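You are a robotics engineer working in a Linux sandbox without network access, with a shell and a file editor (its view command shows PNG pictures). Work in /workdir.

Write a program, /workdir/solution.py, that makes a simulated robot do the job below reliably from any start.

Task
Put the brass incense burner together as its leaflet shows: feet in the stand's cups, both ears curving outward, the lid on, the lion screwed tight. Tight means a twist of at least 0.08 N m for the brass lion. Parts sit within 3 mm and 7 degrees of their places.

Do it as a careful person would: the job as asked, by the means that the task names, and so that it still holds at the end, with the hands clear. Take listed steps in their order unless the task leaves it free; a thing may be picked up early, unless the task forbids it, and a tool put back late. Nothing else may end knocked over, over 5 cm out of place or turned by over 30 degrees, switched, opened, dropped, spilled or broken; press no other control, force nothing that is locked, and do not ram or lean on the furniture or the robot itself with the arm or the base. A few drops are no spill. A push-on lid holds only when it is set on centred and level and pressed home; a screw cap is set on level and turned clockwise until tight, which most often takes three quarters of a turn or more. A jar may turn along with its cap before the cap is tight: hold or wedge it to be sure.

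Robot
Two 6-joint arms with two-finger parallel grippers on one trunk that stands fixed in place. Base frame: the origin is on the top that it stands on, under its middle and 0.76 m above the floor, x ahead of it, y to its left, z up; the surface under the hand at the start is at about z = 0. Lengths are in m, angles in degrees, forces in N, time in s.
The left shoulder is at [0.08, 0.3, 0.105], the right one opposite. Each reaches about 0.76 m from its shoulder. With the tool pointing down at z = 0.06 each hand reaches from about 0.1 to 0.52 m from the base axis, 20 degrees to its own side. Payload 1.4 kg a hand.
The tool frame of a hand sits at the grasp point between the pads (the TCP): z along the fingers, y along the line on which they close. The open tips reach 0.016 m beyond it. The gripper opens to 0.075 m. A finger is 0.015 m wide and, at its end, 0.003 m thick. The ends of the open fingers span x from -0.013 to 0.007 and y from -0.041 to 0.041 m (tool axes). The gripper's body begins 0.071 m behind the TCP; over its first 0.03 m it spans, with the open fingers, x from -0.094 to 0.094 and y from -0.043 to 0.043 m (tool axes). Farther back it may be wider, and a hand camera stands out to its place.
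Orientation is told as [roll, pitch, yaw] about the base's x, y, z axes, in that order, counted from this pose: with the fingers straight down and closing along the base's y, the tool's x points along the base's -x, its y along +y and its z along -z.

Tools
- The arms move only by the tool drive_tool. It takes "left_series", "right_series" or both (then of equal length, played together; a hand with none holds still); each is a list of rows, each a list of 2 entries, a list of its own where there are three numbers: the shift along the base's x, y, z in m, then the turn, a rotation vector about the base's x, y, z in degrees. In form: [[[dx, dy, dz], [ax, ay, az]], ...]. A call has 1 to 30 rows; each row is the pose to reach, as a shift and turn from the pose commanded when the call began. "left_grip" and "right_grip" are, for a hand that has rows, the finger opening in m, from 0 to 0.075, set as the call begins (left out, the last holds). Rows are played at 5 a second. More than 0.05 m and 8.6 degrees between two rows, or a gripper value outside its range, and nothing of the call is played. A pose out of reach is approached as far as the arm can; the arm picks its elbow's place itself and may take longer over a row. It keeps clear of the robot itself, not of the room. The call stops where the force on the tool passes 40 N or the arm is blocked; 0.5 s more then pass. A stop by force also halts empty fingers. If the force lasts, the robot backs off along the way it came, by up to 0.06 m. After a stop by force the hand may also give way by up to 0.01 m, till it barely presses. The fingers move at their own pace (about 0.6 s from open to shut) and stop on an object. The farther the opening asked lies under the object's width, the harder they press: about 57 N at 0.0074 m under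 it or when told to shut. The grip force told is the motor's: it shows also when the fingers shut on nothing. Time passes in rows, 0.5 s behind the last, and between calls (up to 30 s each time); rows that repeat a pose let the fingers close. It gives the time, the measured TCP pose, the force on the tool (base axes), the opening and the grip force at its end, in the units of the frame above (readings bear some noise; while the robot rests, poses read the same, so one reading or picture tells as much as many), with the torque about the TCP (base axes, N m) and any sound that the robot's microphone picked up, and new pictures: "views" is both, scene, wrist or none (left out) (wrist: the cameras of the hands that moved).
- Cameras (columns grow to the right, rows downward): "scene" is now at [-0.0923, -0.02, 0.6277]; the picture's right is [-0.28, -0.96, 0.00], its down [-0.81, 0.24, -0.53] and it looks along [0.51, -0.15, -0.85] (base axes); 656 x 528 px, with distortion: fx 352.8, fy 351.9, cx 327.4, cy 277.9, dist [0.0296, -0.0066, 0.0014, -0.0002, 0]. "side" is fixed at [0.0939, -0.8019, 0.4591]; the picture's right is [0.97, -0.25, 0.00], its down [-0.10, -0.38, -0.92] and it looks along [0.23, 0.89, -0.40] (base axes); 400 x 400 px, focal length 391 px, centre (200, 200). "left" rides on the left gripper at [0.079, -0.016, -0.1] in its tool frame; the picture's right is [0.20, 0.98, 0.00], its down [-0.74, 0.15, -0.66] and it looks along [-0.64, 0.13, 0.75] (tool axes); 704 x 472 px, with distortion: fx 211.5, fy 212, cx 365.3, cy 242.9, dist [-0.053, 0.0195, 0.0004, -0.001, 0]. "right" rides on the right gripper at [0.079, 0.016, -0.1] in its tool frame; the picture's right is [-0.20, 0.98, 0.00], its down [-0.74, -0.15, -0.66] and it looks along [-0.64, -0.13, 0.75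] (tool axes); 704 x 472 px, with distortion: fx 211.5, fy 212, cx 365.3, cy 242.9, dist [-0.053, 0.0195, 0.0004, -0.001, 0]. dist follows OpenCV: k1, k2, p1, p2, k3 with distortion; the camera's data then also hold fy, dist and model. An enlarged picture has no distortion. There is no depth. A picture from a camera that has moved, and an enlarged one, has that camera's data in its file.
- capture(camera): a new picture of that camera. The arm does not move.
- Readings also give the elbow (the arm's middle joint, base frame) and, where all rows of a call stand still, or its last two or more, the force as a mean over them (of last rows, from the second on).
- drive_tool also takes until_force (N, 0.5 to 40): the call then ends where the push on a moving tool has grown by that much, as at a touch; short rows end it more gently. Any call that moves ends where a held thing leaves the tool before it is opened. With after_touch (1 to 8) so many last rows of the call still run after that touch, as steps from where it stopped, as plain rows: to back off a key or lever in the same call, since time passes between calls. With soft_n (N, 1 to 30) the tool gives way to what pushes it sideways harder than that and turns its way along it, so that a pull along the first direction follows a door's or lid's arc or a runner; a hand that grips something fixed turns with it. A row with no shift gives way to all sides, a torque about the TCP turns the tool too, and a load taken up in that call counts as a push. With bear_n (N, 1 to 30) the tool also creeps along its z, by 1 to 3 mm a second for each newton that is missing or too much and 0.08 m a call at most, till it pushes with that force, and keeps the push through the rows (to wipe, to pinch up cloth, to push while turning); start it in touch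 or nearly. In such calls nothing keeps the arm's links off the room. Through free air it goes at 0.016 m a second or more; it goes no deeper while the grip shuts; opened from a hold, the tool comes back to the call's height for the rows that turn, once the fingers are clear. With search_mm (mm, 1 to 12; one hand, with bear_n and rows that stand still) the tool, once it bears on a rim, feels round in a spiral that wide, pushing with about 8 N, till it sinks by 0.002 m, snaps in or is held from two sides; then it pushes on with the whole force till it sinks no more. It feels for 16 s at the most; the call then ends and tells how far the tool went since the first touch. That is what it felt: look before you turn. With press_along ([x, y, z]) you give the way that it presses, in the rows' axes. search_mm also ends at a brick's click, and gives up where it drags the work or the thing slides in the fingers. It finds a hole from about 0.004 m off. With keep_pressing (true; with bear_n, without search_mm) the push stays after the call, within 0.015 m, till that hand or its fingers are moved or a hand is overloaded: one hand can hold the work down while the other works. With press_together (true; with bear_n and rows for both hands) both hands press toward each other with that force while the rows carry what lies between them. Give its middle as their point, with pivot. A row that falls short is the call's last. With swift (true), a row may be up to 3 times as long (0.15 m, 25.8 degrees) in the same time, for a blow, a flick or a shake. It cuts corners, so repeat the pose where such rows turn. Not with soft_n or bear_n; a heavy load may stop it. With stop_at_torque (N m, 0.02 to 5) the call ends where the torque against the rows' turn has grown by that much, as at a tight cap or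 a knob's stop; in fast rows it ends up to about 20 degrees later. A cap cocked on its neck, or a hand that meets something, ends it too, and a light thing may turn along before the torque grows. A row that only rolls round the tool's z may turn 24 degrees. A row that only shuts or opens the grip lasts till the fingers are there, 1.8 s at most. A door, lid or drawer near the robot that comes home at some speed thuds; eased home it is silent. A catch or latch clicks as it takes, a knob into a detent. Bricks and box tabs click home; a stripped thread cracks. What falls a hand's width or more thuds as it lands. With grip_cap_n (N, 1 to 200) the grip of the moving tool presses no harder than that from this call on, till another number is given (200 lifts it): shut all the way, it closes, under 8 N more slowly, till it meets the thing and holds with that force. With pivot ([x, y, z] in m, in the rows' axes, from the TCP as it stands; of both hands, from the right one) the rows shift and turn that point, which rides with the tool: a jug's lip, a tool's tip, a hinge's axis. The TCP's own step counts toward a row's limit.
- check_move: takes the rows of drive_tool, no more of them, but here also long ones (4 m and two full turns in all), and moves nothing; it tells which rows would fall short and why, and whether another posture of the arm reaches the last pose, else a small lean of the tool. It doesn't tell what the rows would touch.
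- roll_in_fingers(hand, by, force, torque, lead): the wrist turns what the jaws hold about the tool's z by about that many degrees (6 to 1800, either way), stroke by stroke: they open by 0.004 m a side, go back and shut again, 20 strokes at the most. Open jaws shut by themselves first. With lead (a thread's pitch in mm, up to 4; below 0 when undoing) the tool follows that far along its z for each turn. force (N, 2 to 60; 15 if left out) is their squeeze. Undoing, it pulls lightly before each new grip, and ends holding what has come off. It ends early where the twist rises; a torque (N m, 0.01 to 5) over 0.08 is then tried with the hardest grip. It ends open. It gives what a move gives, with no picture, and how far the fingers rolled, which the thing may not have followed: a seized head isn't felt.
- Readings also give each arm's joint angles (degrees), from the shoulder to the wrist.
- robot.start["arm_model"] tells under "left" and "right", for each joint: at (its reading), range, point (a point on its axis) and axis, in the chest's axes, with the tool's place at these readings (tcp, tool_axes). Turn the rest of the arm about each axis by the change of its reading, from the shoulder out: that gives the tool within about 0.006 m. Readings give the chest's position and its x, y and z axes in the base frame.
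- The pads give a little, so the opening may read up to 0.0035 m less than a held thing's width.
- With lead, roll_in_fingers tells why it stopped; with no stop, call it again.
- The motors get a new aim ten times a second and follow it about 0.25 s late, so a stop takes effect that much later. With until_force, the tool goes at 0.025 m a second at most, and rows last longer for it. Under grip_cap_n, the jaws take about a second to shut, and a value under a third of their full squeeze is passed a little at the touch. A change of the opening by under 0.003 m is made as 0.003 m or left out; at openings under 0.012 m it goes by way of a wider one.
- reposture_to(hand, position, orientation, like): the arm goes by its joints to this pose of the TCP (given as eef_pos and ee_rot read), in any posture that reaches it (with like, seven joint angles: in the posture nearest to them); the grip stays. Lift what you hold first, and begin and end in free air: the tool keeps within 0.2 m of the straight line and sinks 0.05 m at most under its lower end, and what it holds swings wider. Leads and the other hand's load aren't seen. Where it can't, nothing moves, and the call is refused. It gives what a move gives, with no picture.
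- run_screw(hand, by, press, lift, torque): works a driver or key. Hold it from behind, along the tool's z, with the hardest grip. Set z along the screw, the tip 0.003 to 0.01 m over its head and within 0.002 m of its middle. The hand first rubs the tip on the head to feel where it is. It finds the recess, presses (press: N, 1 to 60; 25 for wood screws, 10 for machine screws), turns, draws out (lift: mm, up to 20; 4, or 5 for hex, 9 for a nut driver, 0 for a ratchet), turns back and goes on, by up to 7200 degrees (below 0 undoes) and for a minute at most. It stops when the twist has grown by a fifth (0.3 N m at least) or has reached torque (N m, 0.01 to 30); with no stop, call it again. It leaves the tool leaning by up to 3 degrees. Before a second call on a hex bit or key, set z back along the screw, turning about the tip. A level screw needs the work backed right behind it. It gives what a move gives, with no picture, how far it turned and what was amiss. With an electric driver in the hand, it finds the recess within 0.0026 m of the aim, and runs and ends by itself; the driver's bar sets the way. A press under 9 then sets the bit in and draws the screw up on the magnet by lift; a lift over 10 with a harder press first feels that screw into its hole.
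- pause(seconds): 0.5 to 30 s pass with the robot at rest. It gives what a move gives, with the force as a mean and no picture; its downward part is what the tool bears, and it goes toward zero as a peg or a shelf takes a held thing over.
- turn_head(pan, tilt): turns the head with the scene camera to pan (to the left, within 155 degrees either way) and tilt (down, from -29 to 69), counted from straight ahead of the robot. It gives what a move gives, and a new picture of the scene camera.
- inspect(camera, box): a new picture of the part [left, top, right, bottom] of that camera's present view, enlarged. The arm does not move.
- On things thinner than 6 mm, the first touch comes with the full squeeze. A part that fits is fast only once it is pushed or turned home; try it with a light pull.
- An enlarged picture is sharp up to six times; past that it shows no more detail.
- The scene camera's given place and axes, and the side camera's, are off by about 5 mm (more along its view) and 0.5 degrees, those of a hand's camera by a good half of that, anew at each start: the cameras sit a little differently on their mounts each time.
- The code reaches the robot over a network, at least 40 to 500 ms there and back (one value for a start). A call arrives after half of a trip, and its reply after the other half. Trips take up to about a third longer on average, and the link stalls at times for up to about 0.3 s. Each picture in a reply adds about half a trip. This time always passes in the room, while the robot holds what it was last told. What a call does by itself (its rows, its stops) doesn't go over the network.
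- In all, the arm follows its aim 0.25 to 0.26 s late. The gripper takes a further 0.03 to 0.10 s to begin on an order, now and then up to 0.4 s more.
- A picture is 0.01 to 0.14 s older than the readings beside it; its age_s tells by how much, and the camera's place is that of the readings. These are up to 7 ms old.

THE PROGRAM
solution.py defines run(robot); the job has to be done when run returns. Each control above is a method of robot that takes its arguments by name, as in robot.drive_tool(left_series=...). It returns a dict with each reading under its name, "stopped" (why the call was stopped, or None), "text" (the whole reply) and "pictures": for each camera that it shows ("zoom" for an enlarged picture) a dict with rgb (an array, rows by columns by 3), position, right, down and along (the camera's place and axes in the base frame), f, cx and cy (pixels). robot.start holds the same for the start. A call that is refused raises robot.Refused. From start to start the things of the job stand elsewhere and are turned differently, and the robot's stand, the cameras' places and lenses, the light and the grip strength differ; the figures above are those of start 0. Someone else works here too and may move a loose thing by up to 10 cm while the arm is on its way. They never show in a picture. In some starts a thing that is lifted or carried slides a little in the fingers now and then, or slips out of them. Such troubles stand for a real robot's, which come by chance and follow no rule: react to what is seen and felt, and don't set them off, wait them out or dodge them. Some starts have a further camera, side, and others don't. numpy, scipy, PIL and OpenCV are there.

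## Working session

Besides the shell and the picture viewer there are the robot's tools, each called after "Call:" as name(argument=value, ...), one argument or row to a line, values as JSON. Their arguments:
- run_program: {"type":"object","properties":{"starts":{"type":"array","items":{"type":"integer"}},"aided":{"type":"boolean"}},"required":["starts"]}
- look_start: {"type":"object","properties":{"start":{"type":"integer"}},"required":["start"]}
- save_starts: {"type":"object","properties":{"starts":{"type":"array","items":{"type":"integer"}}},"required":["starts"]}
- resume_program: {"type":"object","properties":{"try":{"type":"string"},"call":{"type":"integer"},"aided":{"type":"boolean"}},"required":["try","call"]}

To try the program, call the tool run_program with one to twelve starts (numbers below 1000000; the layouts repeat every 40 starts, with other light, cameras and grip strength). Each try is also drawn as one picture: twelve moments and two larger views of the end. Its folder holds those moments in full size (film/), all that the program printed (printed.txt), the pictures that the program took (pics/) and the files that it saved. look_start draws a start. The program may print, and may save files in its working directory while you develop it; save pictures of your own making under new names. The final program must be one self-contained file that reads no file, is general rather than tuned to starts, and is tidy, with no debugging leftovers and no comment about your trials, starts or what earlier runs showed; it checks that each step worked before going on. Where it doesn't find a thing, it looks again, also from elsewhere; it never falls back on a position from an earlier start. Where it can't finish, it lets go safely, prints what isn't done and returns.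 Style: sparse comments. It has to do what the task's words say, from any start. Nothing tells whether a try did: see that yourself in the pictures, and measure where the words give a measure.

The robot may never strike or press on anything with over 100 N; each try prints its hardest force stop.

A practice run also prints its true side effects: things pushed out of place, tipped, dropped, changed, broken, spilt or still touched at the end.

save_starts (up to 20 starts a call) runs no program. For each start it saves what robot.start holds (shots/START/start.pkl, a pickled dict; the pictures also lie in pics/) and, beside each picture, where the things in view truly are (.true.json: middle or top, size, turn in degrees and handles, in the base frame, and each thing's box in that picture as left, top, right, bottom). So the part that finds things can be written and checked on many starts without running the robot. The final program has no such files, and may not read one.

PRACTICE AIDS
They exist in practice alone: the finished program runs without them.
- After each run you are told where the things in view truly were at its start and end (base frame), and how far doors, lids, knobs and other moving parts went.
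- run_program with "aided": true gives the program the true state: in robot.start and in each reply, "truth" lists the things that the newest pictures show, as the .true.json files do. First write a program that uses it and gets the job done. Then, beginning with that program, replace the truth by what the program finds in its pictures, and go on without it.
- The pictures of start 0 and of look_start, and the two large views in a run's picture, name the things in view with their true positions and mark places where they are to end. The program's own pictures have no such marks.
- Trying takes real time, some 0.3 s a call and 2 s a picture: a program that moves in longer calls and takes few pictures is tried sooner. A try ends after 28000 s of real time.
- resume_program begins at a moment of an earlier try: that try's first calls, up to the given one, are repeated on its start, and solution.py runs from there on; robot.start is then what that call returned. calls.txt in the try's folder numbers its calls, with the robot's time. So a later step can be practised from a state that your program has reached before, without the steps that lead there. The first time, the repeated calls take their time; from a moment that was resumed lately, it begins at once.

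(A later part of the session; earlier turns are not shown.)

```bash
cd /workdir/runs/019_start23; cut -c1-200 log.txt; cat printed.txt
```

```text
 338 left [  37.  -121.1   16.9  -52.1] stroke 23
 338 left [  44.  -121.1   13.9  -52.1] stroke 23
 338 left [  51.  -121.1  -67.1  -88.1] stroke 23
 338 left [ 51.  -40.1  13.9 -16.1] stroke -58
 338 left [  58.  -118.1  -82.1  -91.1] stroke 20
 338 left [ 58.  -25.1  10.9 -13.1] stroke -73
 338 right [ 37.    1.1 133.1  76.1] stroke 80
 338 right [ 44.   -1.9 136.1  79.1] stroke 83
 338 right [ 51.   -1.9 136.1  82.1] stroke 83
 338 right [ 58.   22.1 136.1  85.1] stroke 59
 350  look 1 l ok x1 lid:0.59/0.76 lion:0.60/0.55 bowl:0.56/0.55 ear:0.63/0.88 hand [ 0.2 -0.2  1.  -0.2 -0.2  0. ] subj [-0.3 -0.   0.4 -0. ] 0.5s
 354  look 2 l ok x1 lid:0.56/0.73 lion:0.62/-1.00 bowl:0.62/0.53 ear:0.71/0.87 hand [-0.2  0.2  0.3 -0.  -0.1 -0. ] subj [ 0.1 -0.  -0.2  0.1] 0.4s
 360  look 3 l ok x1 lid:0.58/0.76 lion:0.49/0.49 bowl:0.36/0.53 ear:0.20/0.91 hand [ 0.3  1.3  1.2 -0.1 -0.1  0.1] subj [ 0.2  0.1  0.  -0. ] 0.4s
 360 stroke 0 22.074258203244423
 363  look 4 l ok x1 lid:0.53/0.74 lion:0.56/0.33 bowl:0.35/0.54 ear:0.87/0.89 hand [ 0.2  0.2  0.9 -0.1 -0.2  0. ] subj [-0.2 -0.   0.1  0. ] 0.3s
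 370    gap 0.022
 373    turned 22 lag [ 0.1 -0.2  0.2 -0.   0.   0.3] [ 1.2 -0.7  0.  -0.1 -0.1 -0.2] F [-0.1, 1.2, -0.4] [-0.07, -0.06, 0.03]
 373    truth lion [219.  80. 193.] (-53.0, 2) lid [217.  80. 149.] (-6.0, 1) bowl [215.  80.  78.] (-100.0, 0)
 374  look 5 l ok x1 lid:0.58/0.78 lion:0.54/0.41 bowl:0.42/0.54 ear:0.15/0.90 hand [ 0.1  0.3  0.9 -0.1  0.2  0.2] subj [ 0.5 -0.   0.   0.1] 0.5s
 374    lion 3.4782375915518955 -54.191419355349375
 374 checkpoint s0 call 224
 374 stroke 1 138.0
 384  look 6 l ok x1 lid:0.62/0.70 lion:0.59/-1.00 bowl:0.52/0.52 ear:0.92/0.85 hand [-0.8  0.3  0.5  0.1  0.1 -0.2] subj [-0.  -0.  -0.4 -0.1] 0.4s
 391    gap 0.0224
 394    turned 34 lag [ 0.1 -0.4  0.4 -0.4  0.1  0.4] [ 0.5  0.5 -0.2  0.6  0.2 -0.2] F [-0.7, -1.4, 1.7] [0.1, 0.0, -0.02]
 394    truth lion [219.  80. 193.] (-87.0, 1) lid [216.  80. 148.] (-5.0, 1) bowl [215.  80.  78.] (-100.0, 0)
 398    turned 69 lag [ 0.2  0.2 -0.1 -0.3 -0.   0.2] [-0.2  1.9 -0.4  0.2  0.   0. ] F [-1.5, 0.1, 0.0] [0.05, -0.05, 0.03]
 398    truth lion [218.  81. 193.] (-122.0, 1) lid [216.  81. 149.] (-7.0, 1) bowl [215.  80.  78.] (-100.0, 0)
 401    turned 104 lag [-0.1 -0.1  0.2 -0.4 -0.2 -0. ] [-0.9  0.7 -0.2  0.4  0.1 -0. ] F [-0.7, 1.2, 0.6] [0.06, -0.09, -0.03]
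 401    truth lion [218.  79. 193.] (-156.0, 1) lid [216.  81. 149.] (-7.0, 1) bowl [215.  80.  78.] (-100.0, 0)
 404    turned 138 lag [-0.  -0.   0.1 -0.2 -0.3 -0. ] [ 0.2  1.  -0.3  0.4 -0.1  0. ] F [-0.7, -0.4, -0.7] [-0.02, -0.04, 0.0]
 404    truth lion [217.  78. 193.] (170.0, 1) lid [216.  81. 149.] (-7.0, 1) bowl [216.  80.  78.] (-100.0, 0)
 405  look 7 l ok x1 lid:0.56/0.77 lion:0.53/0.44 bowl:0.39/0.53 ear:0.17/0.90 hand [-0.2 -0.1  0.8 -0.1  0.1  0.2] subj [-0.5  0.6  0.5  0. ] 0.4s
 405    lion 3.072214227373671 168.56831792587892
 405 checkpoint s1 call 242
 405 stroke 2 43.66131766471421
 410  look 8 l ok x1 lid:0.64/0.67 lion:0.63/0.00 bowl:0.43/0.52 ear:0.53/0.90 hand [-0.1 -0.   0.5 -0.  -0.2 -0.2] subj [ 0.  -0.1 -0.2  0. ] 0.4s
 417    gap 0.022
 420    turned 22 lag [-0.1 -0.2  0.1 -0.1 -0.2  0. ] [ 0.1 -0.  -0.3  0.2 -0.  -0. ] F [-0.2, -0.3, 1.0] [0.06, -0.08, -0.02]
 420    truth lion [215.  79. 192.] (149.0, 0) lid [216.  80. 148.] (-7.0, 0) bowl [216.  80.  78.] (-100.0, 0)
 422    turned 44 lag [ 0.1 -0.1 -0.  -0.2  0.2  0.3] [-0.4  0.3 -0.4 -0.   0.2 -0.1] F [0.3, 0.0, 0.7] [0.04, -0.04, -0.06]
 422    truth lion [215.  80. 192.] (128.0, 1) lid [216.  81. 148.] (-8.0, 1) bowl [216.  80.  78.] (-100.0, 0)
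 424  look 9 l ok x1 lid:0.59/0.76 lion:0.50/0.49 bowl:0.36/0.55 ear:0.19/0.91 hand [ 0.1  0.2  0.7 -0.  -0.2 -0. ] subj [ 0.   0.   0.3 -0. ] 0.5s
 424    lion 2.969256000316385 126.70869908748492
 424 checkpoint s2 call 255
 424 stroke 3 138.0
 433  look 10 l ok x1 lid:0.62/0.67 lion:0.60/-1.00 bowl:0.49/0.54 ear:0.92/0.83 hand [-1.  -0.5  0.4 -0.1  0.1 -0.3] subj [-0.1  0.  -0.5 -0.1] 0.4s
 442    gap 0.0224
 446    turned 34 lag [ 0.2  0.2 -0.3  0.5  0.3 -0.5] [ 0.3 -0.8 -0.5 -0.7  0.2  0.5] F [-0.7, 1.3, -0.7] [-0.14, 0.02, 0.06]
 446    truth lion [214.  80. 192.] (94.0, 1) lid [216.  80. 148.] (-8.0, 1) bowl [216.  80.  78.] (-100.0, 0)
 449    turned 69 lag [ 0.3  0.1 -0.3  0.4  0.4 -0.8] [-0.2 -0.7 -1.  -0.6  0.6  0.7] F [-1.1, 0.3, 0.0] [-0.08, 0.06, 0.08]
 449    truth lion [214.  81. 192.] (60.0, 1) lid [216.  80. 148.] (-8.0, 1) bowl [216.  80.  78.] (-100.0, 0)
 453    turned 104 lag [ 0.1 -0.4  0.1 -0.1  0.4 -0.7] [-0.5 -0.7 -0.7 -0.1  1.   0.5] F [0.0, 0.0, 0.1] [-0.01, 0.09, 0.04]
 453    truth lion [215.  82. 192.] (25.0, 1) lid [216.  80. 148.] (-9.0, 1) bowl [216.  80.  78.] (-100.0, 0)
 456    turned 138 lag [-0.1 -0.4  0.1 -0.1  0.2 -0.7] [-0.6 -0.7 -0.9  0.3  0.8  0.5] F [0.8, 0.0, 2.2] [0.07, 0.1, 0.0]
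 456    truth lion [216.  82. 192.] (-9.0, 1) lid [216.  80. 148.] (-11.0, 1) bowl [216.  80.  78.] (-100.0, 0)
 458  look 11 l ok x1 lid:0.57/0.76 lion:0.53/0.48 bowl:0.36/0.54 ear:0.18/0.90 hand [-0.2 -0.2  0.6 -0.1 -0.  -0. ] subj [ 0.7 -0.9  0.4  0.1] 0.3s
 458    lion 2.645620887630102 -9.96503045128733
 458 checkpoint s3 call 274
 458 stroke 4 45.127969287547984
 462  look 12 l ok x1 lid:0.61/0.69 lion:0.60/-1.00 bowl:0.51/0.53 ear:0.50/0.90 hand [-0.2 -0.1  0.2 -0.  -0.1 -0.1] subj [ 0.1  0.  -0.4  0. ] 0.4s
 466    gap 0.022
 469    turned 23 lag [-0.1 -0.2  0.4 -0.3 -0.3 -0.3] [0.4 0.2 0.6 0.3 0.  0.3] F [1.5, -0.4, 1.4] [0.03, -0.05, -0.02]
 469    truth lion [219.  81. 192.] (-30.0, 1) lid [217.  80. 149.] (-11.0, 1) bowl [216.  80.  78.] (-100.0, 0)
 472    turned 45 lag [-0.1 -0.4  0.6 -0.3 -0.5 -0.3] [ 0.9  0.   0.4  0.5 -0.   0.1] F [0.5, -0.3, 0.9] [0.02, -0.03, 0.02]
 472    truth lion [219.  80. 192.] (-53.0, 2) lid [217.  80. 149.] (-11.0, 2) bowl [216.  80.  78.] (-100.0, 0)
 473  look 13 l ok x1 lid:0.56/0.77 lion:0.58/0.41 bowl:0.38/0.55 ear:0.16/0.92 hand [-0.1 -0.1  0.5 -0.   0.  -0. ] subj [-0.2  0.1  0.4 -0.1] 0.4s
 473    lion 2.4806381236054023 -54.29487492563529
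 473 checkpoint s4 call 285
 473 stroke 5 138.0
 483  look 14 l ok x1 lid:0.60/0.71 lion:0.60/-1.00 bowl:0.52/0.52 ear:0.93/0.85 hand [-0.6 -0.3  0.1 -0.   0.1 -0.2] subj [ 0.  -0.  -0.4  0.1] 0.5s
 488    gap 0.0224
 492    turned 34 lag [ 0.   0.4 -0.4  0.3 -0.2  0.2] [ 0.2  1.1  0.1 -0.1 -0.3 -0. ] F [-1.1, 0.1, -0.8] [0.06, -0.06, 0.02]
 492    truth lion [218.  81. 192.] (-87.0, 1) lid [216.  80. 149.] (-11.0, 1) bowl [216.  80.  78.] (-100.0, 0)
 496    turned 69 lag [ 0.3  0.2  0.  -0.4  0.1  0.1] [-0.2  1.9  0.1  0.1  0.1  0.1] F [-1.0, 0.8, 0.6] [-0.03, -0.02, 0.01]
 496    truth lion [218.  80. 192.] (-122.0, 1) lid [216.  81. 149.] (-13.0, 1) bowl [216.  80.  78.] (-100.0, 0)
 499    turned 104 lag [ 0.1 -0.3  0.4 -0.6 -0.3 -0.1] [0.5 1.3 0.  0.5 0.2 0.3] F [-1.9, 0.9, -0.5] [0.01, -0.05, 0.07]
 499    truth lion [218.  79. 192.] (-156.0, 1) lid [216.  81. 149.] (-13.0, 1) bowl [216.  80.  78.] (-100.0, 0)
 503    turned 138 lag [ 0.2 -0.1  0.2 -0.4 -0.1  0.4] [ 0.1  1.1  0.1  0.1  0.  -0.2] F [1.3, 0.9, 2.5] [0.07, -0.14, 0.02]
 503    truth lion [217.  78. 192.] (169.0, 1) lid [216.  81. 149.] (-13.0, 1) bowl [216.  80.  78.] (-100.0, 0)
 504  look 15 l ok x1 lid:0.57/0.76 lion:0.54/0.44 bowl:0.38/0.54 ear:0.19/0.92 hand [-0.1 -0.   0.7 -0.   0.   0. ] subj [-0.3  0.9  0.5 -0.1] 0.5s
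 504    lion 2.1569605395202274 167.8682329549996
 504 checkpoint s5 call 302
 504 stroke 6 42.961232693834894
 508  look 16 l ok x1 lid:0.61/0.66 lion:0.59/0.00 bowl:0.39/0.53 ear:0.65/0.86 hand [ 0.1  0.1  0.4 -0.1 -0.1 -0.1] subj [-0.1 -0.1 -0.2 -0. ] 0.4s
 512    gap 0.022
 515    turned 21 lag [-0.  -0.1  0.2 -0.1  0.  -0.3] [-0.1 -0.2  0.4  0.1  0.2  0.2] F [0.0, 0.5, 0.3] [-0.03, 0.01, 0.07]
 515    truth lion [216.  79. 191.] (149.0, 0) lid [216.  81. 148.] (-14.0, 0) bowl [216.  80.  78.] (-100.0, 0)
 518    turned 43 lag [ 0.  -0.   0.1 -0.  -0.1 -0.4] [0.2 0.3 0.3 0.2 0.1 0.4] F [-0.2, -0.3, 1.0] [-0.01, 0.03, 0.03]
 518    truth lion [215.  79. 191.] (127.0, 0) lid [217.  80. 148.] (-15.0, 0) bowl [216.  80.  78.] (-100.0, 0)
 519  look 17 l ok x1 lid:0.58/0.75 lion:0.50/0.49 bowl:0.39/0.54 ear:0.18/0.91 hand [-0.1 -0.   0.8 -0.1 -0.  -0. ] subj [ 0.3 -0.3  0.4 -0. ] 0.4s
 519    lion 2.0038548509110115 126.30115408081839
 519 checkpoint s6 call 313
```

```bash
cd /workdir/dev && ls -la src exp && wc -l src/*.py && cat mk.sh
```

```text
exp:
total 56
drwxr-xr-x 2 agent agent 4096 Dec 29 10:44 .
drwxr-xr-x 4 agent agent 4096 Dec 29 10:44 ..
-rw-r--r-- 1 agent agent 3345 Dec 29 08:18 base.py
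-rw-r--r-- 1 agent agent 4925 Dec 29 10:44 dbg.py
-rw-r--r-- 1 agent agent 2222 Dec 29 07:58 e1.py
-rw-r--r-- 1 agent agent 2423 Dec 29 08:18 e2.py
-rw-r--r-- 1 agent agent 1240 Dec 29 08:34 e3.py
-rw-r--r-- 1 agent agent 1002 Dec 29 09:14 e4.py
-rw-r--r-- 1 agent agent  719 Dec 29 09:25 e5.py
-rw-r--r-- 1 agent agent  948 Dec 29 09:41 e6.py
-rw-r--r-- 1 agent agent 1501 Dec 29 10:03 e7.py
-rw-r--r-- 1 agent agent 1651 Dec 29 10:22 e8.py
-rw-r--r-- 1 agent agent 1478 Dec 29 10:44 e9.py

src:
total 112
drwxr-xr-x 2 agent agent  4096 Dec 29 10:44 .
drwxr-xr-x 4 agent agent  4096 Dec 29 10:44 ..
-rw-r--r-- 1 agent agent  1794 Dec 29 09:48 00_math.py
-rw-r--r-- 1 agent agent  3730 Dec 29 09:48 10_kin.py
-rw-r--r-- 1 agent agent  3754 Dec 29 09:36 20_mesh.py
-rw-r--r-- 1 agent agent  4947 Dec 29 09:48 25_parts.py
-rw-r--r-- 1 agent agent 12223 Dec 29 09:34 30_vision.py
-rw-r--r-- 1 agent agent  2092 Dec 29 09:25 35_pictures.py
-rw-r--r-- 1 agent agent  6326 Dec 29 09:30 37_search.py
-rw-r--r-- 1 agent agent  4568 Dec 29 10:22 40_arm.py
-rw-r--r-- 1 agent agent  6548 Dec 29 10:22 45_hand.py
-rw-r--r-- 1 agent agent  9745 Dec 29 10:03 50_table.py
-rw-r--r-- 1 agent agent  6258 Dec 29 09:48 55_paths.py
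-rw-r--r-- 1 agent agent  5773 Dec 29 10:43 60_plan.py
-rw-r--r-- 1 agent agent  3117 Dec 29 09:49 65_steps.py
-rw-r--r-- 1 agent agent  4424 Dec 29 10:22 70_handle.py
-rw-r--r-- 1 agent agent  2725 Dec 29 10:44 80_screw.py
   76 src/00_math.py
   75 src/10_kin.py
   89 src/20_mesh.py
   98 src/25_parts.py
  250 src/30_vision.py
   35 src/35_pictures.py
  107 src/37_search.py
   95 src/40_arm.py
  129 src/45_hand.py
  200 src/50_table.py
  123 src/55_paths.py
  109 src/60_plan.py
   55 src/65_steps.py
   84 src/70_handle.py
   51 src/80_screw.py
 1576 total
#!/bin/bash
cd /workdir/dev; cat "$@" > ../solution.py
```

```bash
cd /workdir/dev && cat src/00_math.py src/10_kin.py src/25_parts.py
```

```text
import collections
import functools
import itertools
import types

import cv2
import numpy as np
from scipy.linalg import block_diag
from scipy.spatial import ConvexHull, cKDTree
from scipy.spatial.transform import Rotation

MM = 0.001
DEG = np.pi / 180
EX, EY, EZ = np.eye(3)


# ---------------------------------------------------------------- poses

def unit(v):
    v = np.asarray(v, float)
    return v / np.maximum(np.linalg.norm(v, axis=-1, keepdims=True), 1e-12)


def wrap(angle, period=2 * np.pi):
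    return (angle + period / 2) % period - period / 2


def rot(vector):
    return cv2.Rodrigues(np.asarray(vector, float))[0]


def rotvec(matrix):
    return Rotation.from_matrix(matrix).as_rotvec()


def pose(position=(0, 0, 0), axes=None):
    out = np.eye(4)
    out[:3, 3] = position
    if axes is not None:
        out[:3, :3] = axes
    return out


def inv(T):
    return pose(-T[:3, :3].T @ T[:3, 3], T[:3, :3].T)


def apply(T, points):
    if T.ndim == 2:
        return np.asarray(points) @ T[:3, :3].T + T[:3, 3]
    return points @ np.swapaxes(T[..., :3, :3], -1, -2) + T[..., None, :3, 3]


def nudge(T, step):
    """T shifted by step[:3] and turned about its own origin by step[3:], in outer axes."""
    return pose(T[:3, 3] + step[:3], rot(step[3:]) @ T[:3, :3])


def offset(T, origin):
    """The step that nudges origin onto T."""
    return np.r_[T[:3, 3] - origin[:3, 3], rotvec(T[:3, :3] @ origin[:3, :3].T)]


def lever(arm):
    """Turns a step about one origin into the same step about an origin that lies arm from it."""
    return np.block([[np.eye(3), np.cross(np.eye(3), arm).T], [np.zeros((3, 3)), np.eye(3)]])


def shifted(T, shift):
    T = T.copy()
    T[..., :3, 3] += shift
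    return T


def yaw_of(T):
    return np.arctan2(T[1, 0], T[0, 0])


# ---------------------------------------------------------------- kinematics

TOOL_DOWN = np.diag([-1.0, 1.0, -1.0])
JOINTS = [0, 1, 3, 4, 5, 6]


class Chain:
    """One arm: yaw, three parallel pitch joints, wrist swing and roll."""

    def __init__(self, model, chest):
        self.at = np.array(model["at"])[JOINTS] * DEG
        self.limits = np.array(model["range"])[JOINTS] * DEG
        self.points = np.array(model["point"])[JOINTS] + chest
        self.axes = unit(np.array(model["axis"])[JOINTS])
        axes = Rotation.from_matrix(np.array(model["tool_axes"]).T).as_matrix()
        self.tool = pose(np.array(model["tcp"]) + chest, axes)
        self.level = np.array([0, 0, 90, 0, 90, 0]) * DEG
        tool, p, a = self.frames(self.level)
        self.sign = np.sign([a[0, 2], a[1, 1], a[2, 1], a[3, 1], -a[4, 2], a[5, 0]])
        wrist = np.array([p[4, 0], p[0, 1], p[5, 2]])
        self.base, self.shoulder = p[0], p[1] - [p[0, 0], p[0, 1], 0]
        self.upper = complex(*(p[2] - p[1])[[2, 0]])
        self.fore = complex(*(p[3] - p[2])[[2, 0]])
        self.neck = wrist[0] - p[3, 0]
        self.wrist = apply(inv(tool), wrist)

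    def frames(self, q):
        T, points, axes = np.eye(4), [], []
        for point, axis, turn in zip(self.points, self.axes, q - self.at):
            points.append(apply(T, point))
            axes.append(T[:3, :3] @ axis)
            R = rot(axis * turn)
            T = T @ pose(point - R @ point, R)
        return T @ self.tool, np.array(points), np.array(axes)

    def fk(self, q):
        return self.frames(q)[0]

    def jacobian(self, q):
        tool, points, axes = self.frames(q)
        return np.vstack([np.cross(axes, tool[:3, 3] - points).T, axes.T])

    def ik(self, T):
        """Joint angles for one pose or a stack of poses; NaN where out of reach."""
        w = T[..., :3, :3] @ self.wrist + T[..., :3, 3]
        dx, dy = w[..., 0] - self.base[0], w[..., 1] - self.base[1]
        yaw = np.arctan2(dy, dx)
        c, s = np.cos(yaw)[..., None], np.sin(yaw)[..., None]
        ahead = c * T[..., 0, :3] + s * T[..., 1, :3]
        left = c * T[..., 1, :3] - s * T[..., 0, :3]
        swing = -np.arcsin(np.clip(left[..., 2], -1, 1))
        pitch = np.arctan2(-T[..., 2, 2], ahead[..., 2])
        roll = np.arctan2(left[..., 0], left[..., 1])
        goal = (w[..., 2] + self.neck * np.sin(pitch) - self.shoulder[2]
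                + 1j * (np.hypot(dx, dy) - self.neck * np.cos(pitch) - self.shoulder[0]))
        a, b = abs(self.upper), abs(self.fore)
        with np.errstate(invalid="ignore"):
            bend = np.arccos((np.abs(goal) ** 2 - a * a - b * b) / (2 * a * b))
        elbow = bend - np.angle(self.fore / self.upper)
        lift = np.angle(goal / (self.upper + self.fore * np.exp(1j * np.nan_to_num(elbow))))
        return self.level + self.sign * np.stack([yaw, lift, elbow, pitch - lift - elbow, swing, roll], -1)

    def skeleton(self, q):
        """Shoulder, elbow, the forearm's end and the wrist, for one posture or a stack of them."""
        yaw, lift, elbow, pitch = np.moveaxis((q - self.level) * self.sign, -1, 0)[:4]
        links = [np.full_like(yaw, complex(*self.shoulder[[2, 0]]), complex), self.upper * np.exp(1j * lift),
                 self.fore * np.exp(1j * (lift + elbow)), 1j * self.neck * np.exp(1j * (lift + elbow + pitch))]
        p, yaw = np.cumsum(np.stack(links, -1), -1), yaw[..., None]
        return np.stack([self.base[0] + p.imag * np.cos(yaw), self.base[1] + p.imag * np.sin(yaw), p.real], -1)

    def room(self, q):
        """Least distance of the joints from their ends."""
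        return np.nan_to_num(np.minimum(q - self.limits[:, 0], self.limits[:, 1] - q).min(-1), nan=-9.0)


# ---------------------------------------------------------------- the parts

FEET = np.array([[38 * np.cos(a), 38 * np.sin(a), 0] for a in np.radians([30, 150, 270])])
SOCKET_OUT, SOCKET_TOP, TENON = 57, 78.3, 17
NECK_TOP, KNOB_TOP, STUD_TOP = 104.2, 42.8, 50


def stand_shape():
    spool = [(0, 0), (63.7, 0), (63.7, 7.2), (56, 9.5), (47, 14), (49.8, 16.6), (61, 21.4), (60.6, 25.8),
             (59.6, 26.4), (0, 26.4)]
    cup = [(0, 26), (12, 26.39), (12, 34.4), (8.2, 34.4), (8.2, 26.5), (0, 26.5)]
    return Shape([lathe(spool)] + [lathe(cup, at, sides=24) for at in FEET])


def bowl_shape():
    belly = [(0, 30), (14, 30), (28.4, 33.9), (39.3, 41.2), (45.4, 49.8), (47.2, 58), (47.3, 68.5), (42.1, 77.1),
             (35.5, 83.3), (29, 88.3), (29, NECK_TOP), (26, NECK_TOP), (26, 60), (0, 60)]
    leg = [(0, 0), (4.2, 0), (6.4, 1.7), (7.4, 9), (6, 17.7), (6.8, 22.4), (9.9, 34), (4.2, 45.3), (0, 45.3)]
    socket = [(51.8, 7.3, 9.3), (SOCKET_TOP, 7.3, 9.3), (SOCKET_TOP, 5.4, 7.4), (75.5, 4.3, 6.3), (58, 4.3, 6.3)]
    return Shape([lathe(belly)] + [lathe(leg, at, sides=16) for at in FEET]
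                 + [capped([oblong(x, 0, *ring) for ring in socket]) for x in (SOCKET_OUT, -SOCKET_OUT)])


def lid_shape():
    dome = [(0, 0), (23.4, 0), (25, 6.8), (33.8, 6.8), (34, 8.3), (30.7, 15.6), (26.2, 20.6), (21.3, 25),
            (15.7, 27.4), (10.8, 29), (10.8, KNOB_TOP), (0, KNOB_TOP)]
    stud = [(0, 42.3), (2.8, KNOB_TOP), (2.8, 49), (2.1, STUD_TOP), (0, STUD_TOP)]
    return Shape([lathe(dome), lathe(stud, sides=16)])


def ear_shape():
    """Origin at the shoulder, tenon down, curving toward x."""
    tenon = [(-TENON, 2.6, 4.7), (2.2 - TENON, 4, 6), (0, 4, 6), (0, 5.5, 9)]
    blade = [(5.5, 17, -5.5, 17, 9), (7.7, 33, -3.5, 33.3, 11), (13.8, 46, 2.6, 48.1, 13),
             (23.6, 55.4, 12.6, 60.5, 15), (33.6, 57.9, 22.6, 65.9, 13)]
    rings = [oblong(0, 0, *ring) for ring in tenon]
    rings += [[[xi, -w, zi], [xi, w, zi], [xo, w, zo], [xo, -w, zo]] for xi, zi, xo, zo, w in blade]
    return Shape([capped(rings)], crease=8)


def lion_shape():
    """Origin under the base, facing -y."""
    stacks = [lathe([(0, 5), (3.1, 5), (3.1, 0), (12, 0), (12, 11), (0, 11)], sides=32),
              egg([0, 2.5, 20.8], [9.3, 14, 10.3], 9, 24), egg([0, -7.5, 35.7], [11, 10.4, 9.9], 0, 24),
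              egg([0, -16.8, 32.1], [6.1, 3.5, 4.4], 0, 16),
              rod([0, 12.6, 25.9], [0, 16.2, 29.6], 3.2, 4.3), rod([0, 16.2, 29.6], [0, 12, 39], 4.3, 1.9)]
    stacks += [rod([x, -9.1, 10.5], [x, -9.1, 25.1], 2.9) for x in (-6, 6)]
    stacks += [egg([10.4 * np.sin(a), -2.7, 35.1 + 10.4 * np.cos(a)], 1.9, 0, 10)
               for a in np.arange(-4, 5) * 31.7 * DEG]
    return Shape(stacks, crease=50)


def block_shape():
    return Shape([box(0, 0, 0, 12, 70, 35)] + [box(x, 0, 11.9, 28, 16.5, 16.5) for x in (-35, 35)],
                 tone="wood", spacing=2.5)


def leaflet_shape():
    """Origin in the middle of its front edge. The room behind it counts as part of it."""
    return Shape([capped([oblong(0, 225, 0, 210, 225), oblong(0, 293, 265, 210, 157)])], spacing=8)


SHAPES = {"stand": stand_shape(), "bowl": bowl_shape(), "lid": lid_shape(), "ear": ear_shape(),
          "lion": lion_shape(), "block": block_shape(), "leaflet": leaflet_shape()}

# Which of its own directions points down when a part rests on the table, the usual ways first.
UPRIGHT = (0, 0, -1)
RESTS = {"stand": [UPRIGHT], "bowl": [UPRIGHT], "block": [UPRIGHT], "lid": [UPRIGHT, (0.81, 0, 0.59)],
         "ear": [(-0.03, 1, -0.09), (-0.03, -1, -0.09), (0.93, 0, -0.38), (-0.92, 0, 0.38)],
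         "lion": [UPRIGHT, (-0.95, 0.3, 0.11), (0.95, 0.3, 0.11), (1, -0.1, 0.1), (-1, -0.1, 0.1), (0, -0.97, -0.25)]}


def resting(kind, down, xy=(0, 0), yaw=0):
    """The pose of a part that rests on the table with its middle over xy."""
    shape, down = SHAPES[kind], unit(down)
    axes = rot(EZ * yaw) @ rot(unit(np.cross(down, -EZ)) * np.arccos(-down[2]))
    return pose([*(xy - (axes @ shape.middle)[:2]), -(shape.hull @ axes[2]).min()], axes)


# Sections of a finger: z, the x of its sloping edge, and the y of its inner and outer face.
FINGER = np.array([(-60, -79, 2.7, 24.4), (-52.5, -63.3, 2.3, 23.3), (-39.5, -50, 1.7, 18.6), (-23.5, -36, 0.9, 11.5),
                   (-7.5, -22, 0, 5.7), (14.2, -2.2, -1, 2.3)])


def finger_section(z):
    return [np.interp(z, FINGER[:, 0], column) for column in FINGER.T[1:]]


def fingers_shape(gap):
    """Both fingers in the hand's frame, gap millimetres apart."""
    rings = np.array([[[6.3, gap / 2 + inner, z], [6.3, gap / 2 + outer, z], [far, gap / 2 + outer, z],
                       [far, gap / 2 + inner, z]] for z, far, inner, outer in FINGER])
    return Shape([capped(rings), capped(rings[:, ::-1] * [1, -1, 1])], crease=50, tone="dark", spacing=4)


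PALM = Shape([box(-43, 0, -87, -61, 50, 50), rod([-44, 0, -200], [-44, 0, -87], 32)], tone="dark")
```

```bash
cd /workdir/dev && cat src/40_arm.py src/45_hand.py
```

```text
# ---------------------------------------------------------------- moving an arm

DEAD_BAND = np.array([0.25, 0.7, 0.75, 0.95, 0.65, 0.7]) * DEG
STIFFNESS = np.array([80, 80, 80, 10, 10, 10.0])
OPEN = 0.075


class Trouble(Exception):
    """A step did not work out and may be tried again."""


def between(a, b, n):
    return [a + (b - a) * k / n for k in range(1, n + 1)]


class Drive:
    """The motors of one arm. Each joint rests within a dead band of its aim, so aims lead the wanted angles."""

    def __init__(self, robot, side):
        self.robot, self.side = robot, side
        self.chain = Chain(robot.start["arm_model"][side], np.array(robot.start["chest position"]))
        self.sag, self.band = np.zeros(6), DEAD_BAND.copy()
        self.weight, self.weight_at = 0, np.zeros(3)
        self.take(robot.start)
        self.resync()

    @staticmethod
    def pose_in(reply, side):
        turn = Rotation.from_euler("xyz", reply[side + "_ee_rot"], degrees=True).as_matrix()
        return pose(reply[side + "_eef_pos"], turn @ TOOL_DOWN)

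    def take(self, reply):
        self.reply, self.gap = reply, reply[self.side + "_finger_gap"]
        self.q = self.chain.ik(self.pose_in(reply, self.side))

    def resync(self):
        """Makes the present pose the commanded one."""
        self.aim = self.q
        self.take(self.robot.reposture_to(hand=self.side, position=self.reply[self.side + "_eef_pos"],
                                          orientation=self.reply[self.side + "_ee_rot"]))

    def play(self, aims, grip=None, **options):
        steps = []
        for before, aim in zip([self.aim, *aims], aims):
            d = offset(self.chain.fk(aim), self.chain.fk(before))
            size = max(np.linalg.norm(d[:3]) / 0.035, np.linalg.norm(d[3:]) / (7 * DEG),
                       np.abs(aim - before).max() / (7 * DEG))
            steps += between(before, aim, int(size) + 1)
        if grip is not None:
            options[self.side + "_grip"] = float(np.clip(grip, 0, OPEN))
        for k in range(0, len(steps), 30):
            start, chunk = self.chain.fk(self.aim), steps[k:k + 30]
            rows = [[d[:3].tolist(), (d[3:] / DEG).tolist()] for d in (offset(self.chain.fk(q), start) for q in chunk)]
            self.take(self.robot.drive_tool(**{self.side + "_series": rows}, **options))
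            self.aim = chunk[-1]
            if self.reply["stopped"]:
                self.resync()
                raise Trouble(f"the {self.side} arm was stopped: {self.reply['stopped']}")

    def lead(self, q, push=0):
        """What the aims have to add to these angles to bear the load and to push down with a force."""
        J = lever(self.chain.fk(q)[:3, :3] @ self.weight_at) @ self.chain.jacobian(q)
        return self.sag + J[2] * (self.weight - push) / STIFFNESS

    def follow(self, path, push=0, learn=True, **options):
        """Leads the joints along a path, pushing down meanwhile if asked to, and leaves them slack at its end."""
        lean, aims = np.zeros(6), []
        for before, q in zip([self.q, *path], path):
            lean = np.clip(lean + (q - before) / (0.04 * DEG), -1, 1)
            aims.append(q + self.lead(q, push) + self.band * lean)
        self.play([*aims, *aims[-1:] * 3, path[-1] + self.lead(path[-1])], **options)
        if learn and not push:
            short = np.where(np.abs(lean) == 1, np.clip(path[-1] - self.q, -2 * DEG, 2 * DEG), 0)
            self.sag += 0.35 * short
            self.band = np.clip(self.band + 0.2 * short * lean, 0.5 * DEAD_BAND, 2.5 * DEAD_BAND)

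    def settle(self, goal, point, within, tries=8):
        """Brings a point of the hand to its place at the goal, each time moving only the joints that pay."""
        J = lever(self.chain.fk(goal)[:3, :3] @ point) @ self.chain.jacobian(goal)
        J[3:] *= 0.05
        scatter = (J ** 2).sum(0) * (0.12 * DEG) ** 2
        for _ in range(tries):
            miss = J @ (goal - self.q)
            if np.linalg.norm(miss) < within:
                return
            options = []
            for chosen in itertools.product((False, True), repeat=6):
                step = np.zeros(6)
                if any(chosen):
                    step[[*chosen]] = np.linalg.lstsq(J[:, [*chosen]], miss, rcond=None)[0]
                    options.append((((miss - J @ step) ** 2).sum() + scatter[[*chosen]].sum(), step))
            step = min(options, key=lambda option: option[0])[1]
            self.follow([self.q + np.where(step != 0, np.sign(step) * np.maximum(np.abs(step), 0.05 * DEG), 0)])


# ---------------------------------------------------------------- where a hand truly is

def gripper_balls():
    """Balls that fill the shut gripper of the right arm: centre, radius, and the side to which they open."""
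    balls, z = [], 14.5
    while z > -60:
        far, inner, outer = finger_section(z)
        r = (outer - inner) / 2
        step = max(1.4 * r, 3)
        balls += [(x, side * (inner + r), z, r, side) for side in (-1, 1)
                  for x in np.linspace(far + r, 6.3 - r, int((6.3 - far - 2 * r) / step) + 2)]
        z -= step
    balls += [(x, y, -74, 19, 0) for x in (-81, -56, -31, -6) for y in (-48, -24, 0, 24, 48)]
    balls += [(-44, 0, z, 37, 0) for z in (-105, -135, -166)]
    balls += [(10, 3, -108, 13, 0), (35, 7, -108, 13, 0), (58, 11, -108, 13, 0), (83, 16, -106, 24, 0)]
    return np.array(balls) * [MM, MM, MM, MM, 1]


# Balls along the links, each as a blend of the skeleton's points.
LINK_BALLS = np.array([np.maximum(1 - np.abs(np.arange(4) - s), 0) for s in (*np.linspace(0.8, 2, 7), 2.5, 3)])


def heading_pose(position, heading, tilt):
    return pose(position, rot(EZ * heading) @ rot(-EY * tilt) @ TOOL_DOWN)


class Arm(Drive):
    """An arm with a running estimate of how its hand lies off the motors' readings."""

    def __init__(self, robot, side):
        super().__init__(robot, side)
        self.outward = np.sign(self.chain.base[1])
        self.balls = gripper_balls() * [1, -self.outward, 1, 1, -self.outward]
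        self.radii = np.r_[self.balls[:, 3], np.full(len(LINK_BALLS), 0.05)]
        self.held, self.hold, self.calibrated = None, None, False
        self.errors = np.zeros(self.effects(self.q).shape[1])
        self.unknown = np.eye(len(self.errors))
        self.last_seen = self.q
        picture = robot.start["pictures"][side]
        start = Drive.pose_in(robot.start, side)
        self.hand = Body(start)
        self.camera = View(picture, self.hand, inv(start) @ camera_pose(picture))

    def effects(self, q):
        """How each unknown moves the hand: drift, joint zeros, gear ratios, bending, the base, the camera's mount."""
        tool, points, axes = self.chain.frames(q)
        J, wrist = self.chain.jacobian(q), apply(tool, self.chain.wrist)
        weights = [((points[1] + points[2]) / 2, 13), ((points[2] + points[3]) / 2, 10), ((points[3] + wrist) / 2, 4.5),
                   (wrist, 4), (wrist + 0.07 * tool[:3, 2], 7.5), (apply(tool, self.weight_at), self.weight)]
        load = np.array([sum(np.cross(at - points[j], -weight * EZ) @ axes[j] for at, weight in weights[max(j - 1, 0):])
                         for j in range(6)])
        mount = block_diag(tool[:3, :3] * 0.5 * MM, tool[:3, :3] * 0.4 * DEG)
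        return np.hstack([J * np.array([0.1, 0.12, 0.12, 0.25, 0.45, 0.45]) * DEG, J * 1.8 * DEG,
                          J * (q - np.radians([0, 0, 100, 50, 90, 0])) * 0.012,
                          J * load * np.array([0, 0.3, 0.3, 1.2, 2.5, 2.5]) * DEG,
                          lever(tool[:3, 3] - self.chain.base) @ np.sqrt(doubt(7, 3, 1.2, 0.7)), mount])

    def fading(self, q):
        fade = np.ones(len(self.errors))
        fade[:6] = np.exp(-np.abs(q - self.last_seen).sum() / (50 * DEG))
        return fade

    def true(self, q):
        return nudge(self.chain.fk(q), self.effects(q) @ (self.fading(q) * self.errors))

    def joints_for(self, T):
        """The readings at which the hand truly has this pose; NaN where there are none."""
        q = self.chain.ik(T)
        for _ in range(3):
            if np.isnan(q).any():
                break
            q = self.chain.ik(self.chain.fk(q) @ inv(self.true(q)) @ T)
        return q

    def expect(self):
        """Sets the hand's body to where the readings put it."""
        fade, X = self.fading(self.q), self.effects(self.q)
        self.errors, self.last_seen = self.errors * fade, self.q
        self.unknown = self.unknown * np.outer(fade, fade) + np.diag(1 - fade ** 2)
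        self.hand.expect(self.true(self.q), X @ self.unknown @ X.T + doubt(0.3, 0.3, 0.1, 0.1))
        if self.held:
            self.held.T = self.hand.T @ self.hold

    def learn(self):
        """Takes in where the last fit has found the hand."""
        gain = self.unknown @ self.effects(self.q).T @ np.linalg.inv(self.hand.doubt)
        self.errors = self.errors + gain @ offset(self.hand.T, self.hand.expected)
        self.unknown = self.unknown - gain @ (self.hand.doubt - self.hand.doubt_left) @ gain.T

    def screens(self):
        """The bodies of the arm that may hide things."""
        points = self.chain.skeleton(self.q) / MM
        links = Shape([rod(a, b, 42, sides=8) for a, b in zip(points, points[1:])])
        return [Rider(self.hand, fingers_shape(self.gap / MM + 1.5)), Rider(self.hand, PALM), Body(np.eye(4), links)]

    def bulk(self, q, hand, gap):
        """The centres of the balls that stand for gripper and links, for one posture or a stack of them."""
        local = self.balls[:, :3] + self.balls[:, 4:] * EY * np.asarray(gap)[..., None, None] / 2
        return np.concatenate([apply(hand, local), LINK_BALLS @ self.chain.skeleton(q)], -2)

    def strain(self, q):
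        """How awkward postures are; infinite for those that are out of bounds."""
        room = self.chain.room(q) / DEG
        q = np.nan_to_num(q) / DEG
        allowed = (room > 3) & (q[..., 0] < 88) & (q[..., 0] > -60) & (q[..., 1] > -36) & (q[..., 2] > 22)
        return np.where(allowed, 3 / np.maximum(room, 3) + ((q[..., 4] - 90) / 75) ** 4 + (q[..., 5] / 115) ** 4
                        + np.maximum(45 - q[..., 2], 0) / 25 + np.maximum(-15 - q[..., 1], 0) / 20, np.inf)

    def eased(self, T):
        """Joints for a pose, or for the nearest one tipped outward that the wrist allows."""
        across = unit(np.cross(T[:3, 3] - self.chain.base, EZ))
        for tip in range(0, 70, 3):
            q = self.joints_for(nudge(T, np.r_[0, 0, 0, across * tip * DEG]))
            if np.isfinite(self.strain(q)):
                return q
        return np.full(6, np.nan)

    def tucked(self, heading, radius=0.25, height=0.28, tilt=45):
        place = self.chain.base[:2] + radius * np.array([np.cos(heading), np.sin(heading)])
        return self.chain.ik(heading_pose([*place, height], heading, tilt * DEG))

    @property
    def parking(self):
        return self.tucked(self.outward * 50 * DEG, 0.2, 0.25, 35)

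    def bearing(self, point):
        return np.arctan2(point[1] - self.chain.base[1], point[0] - self.chain.base[0])
```

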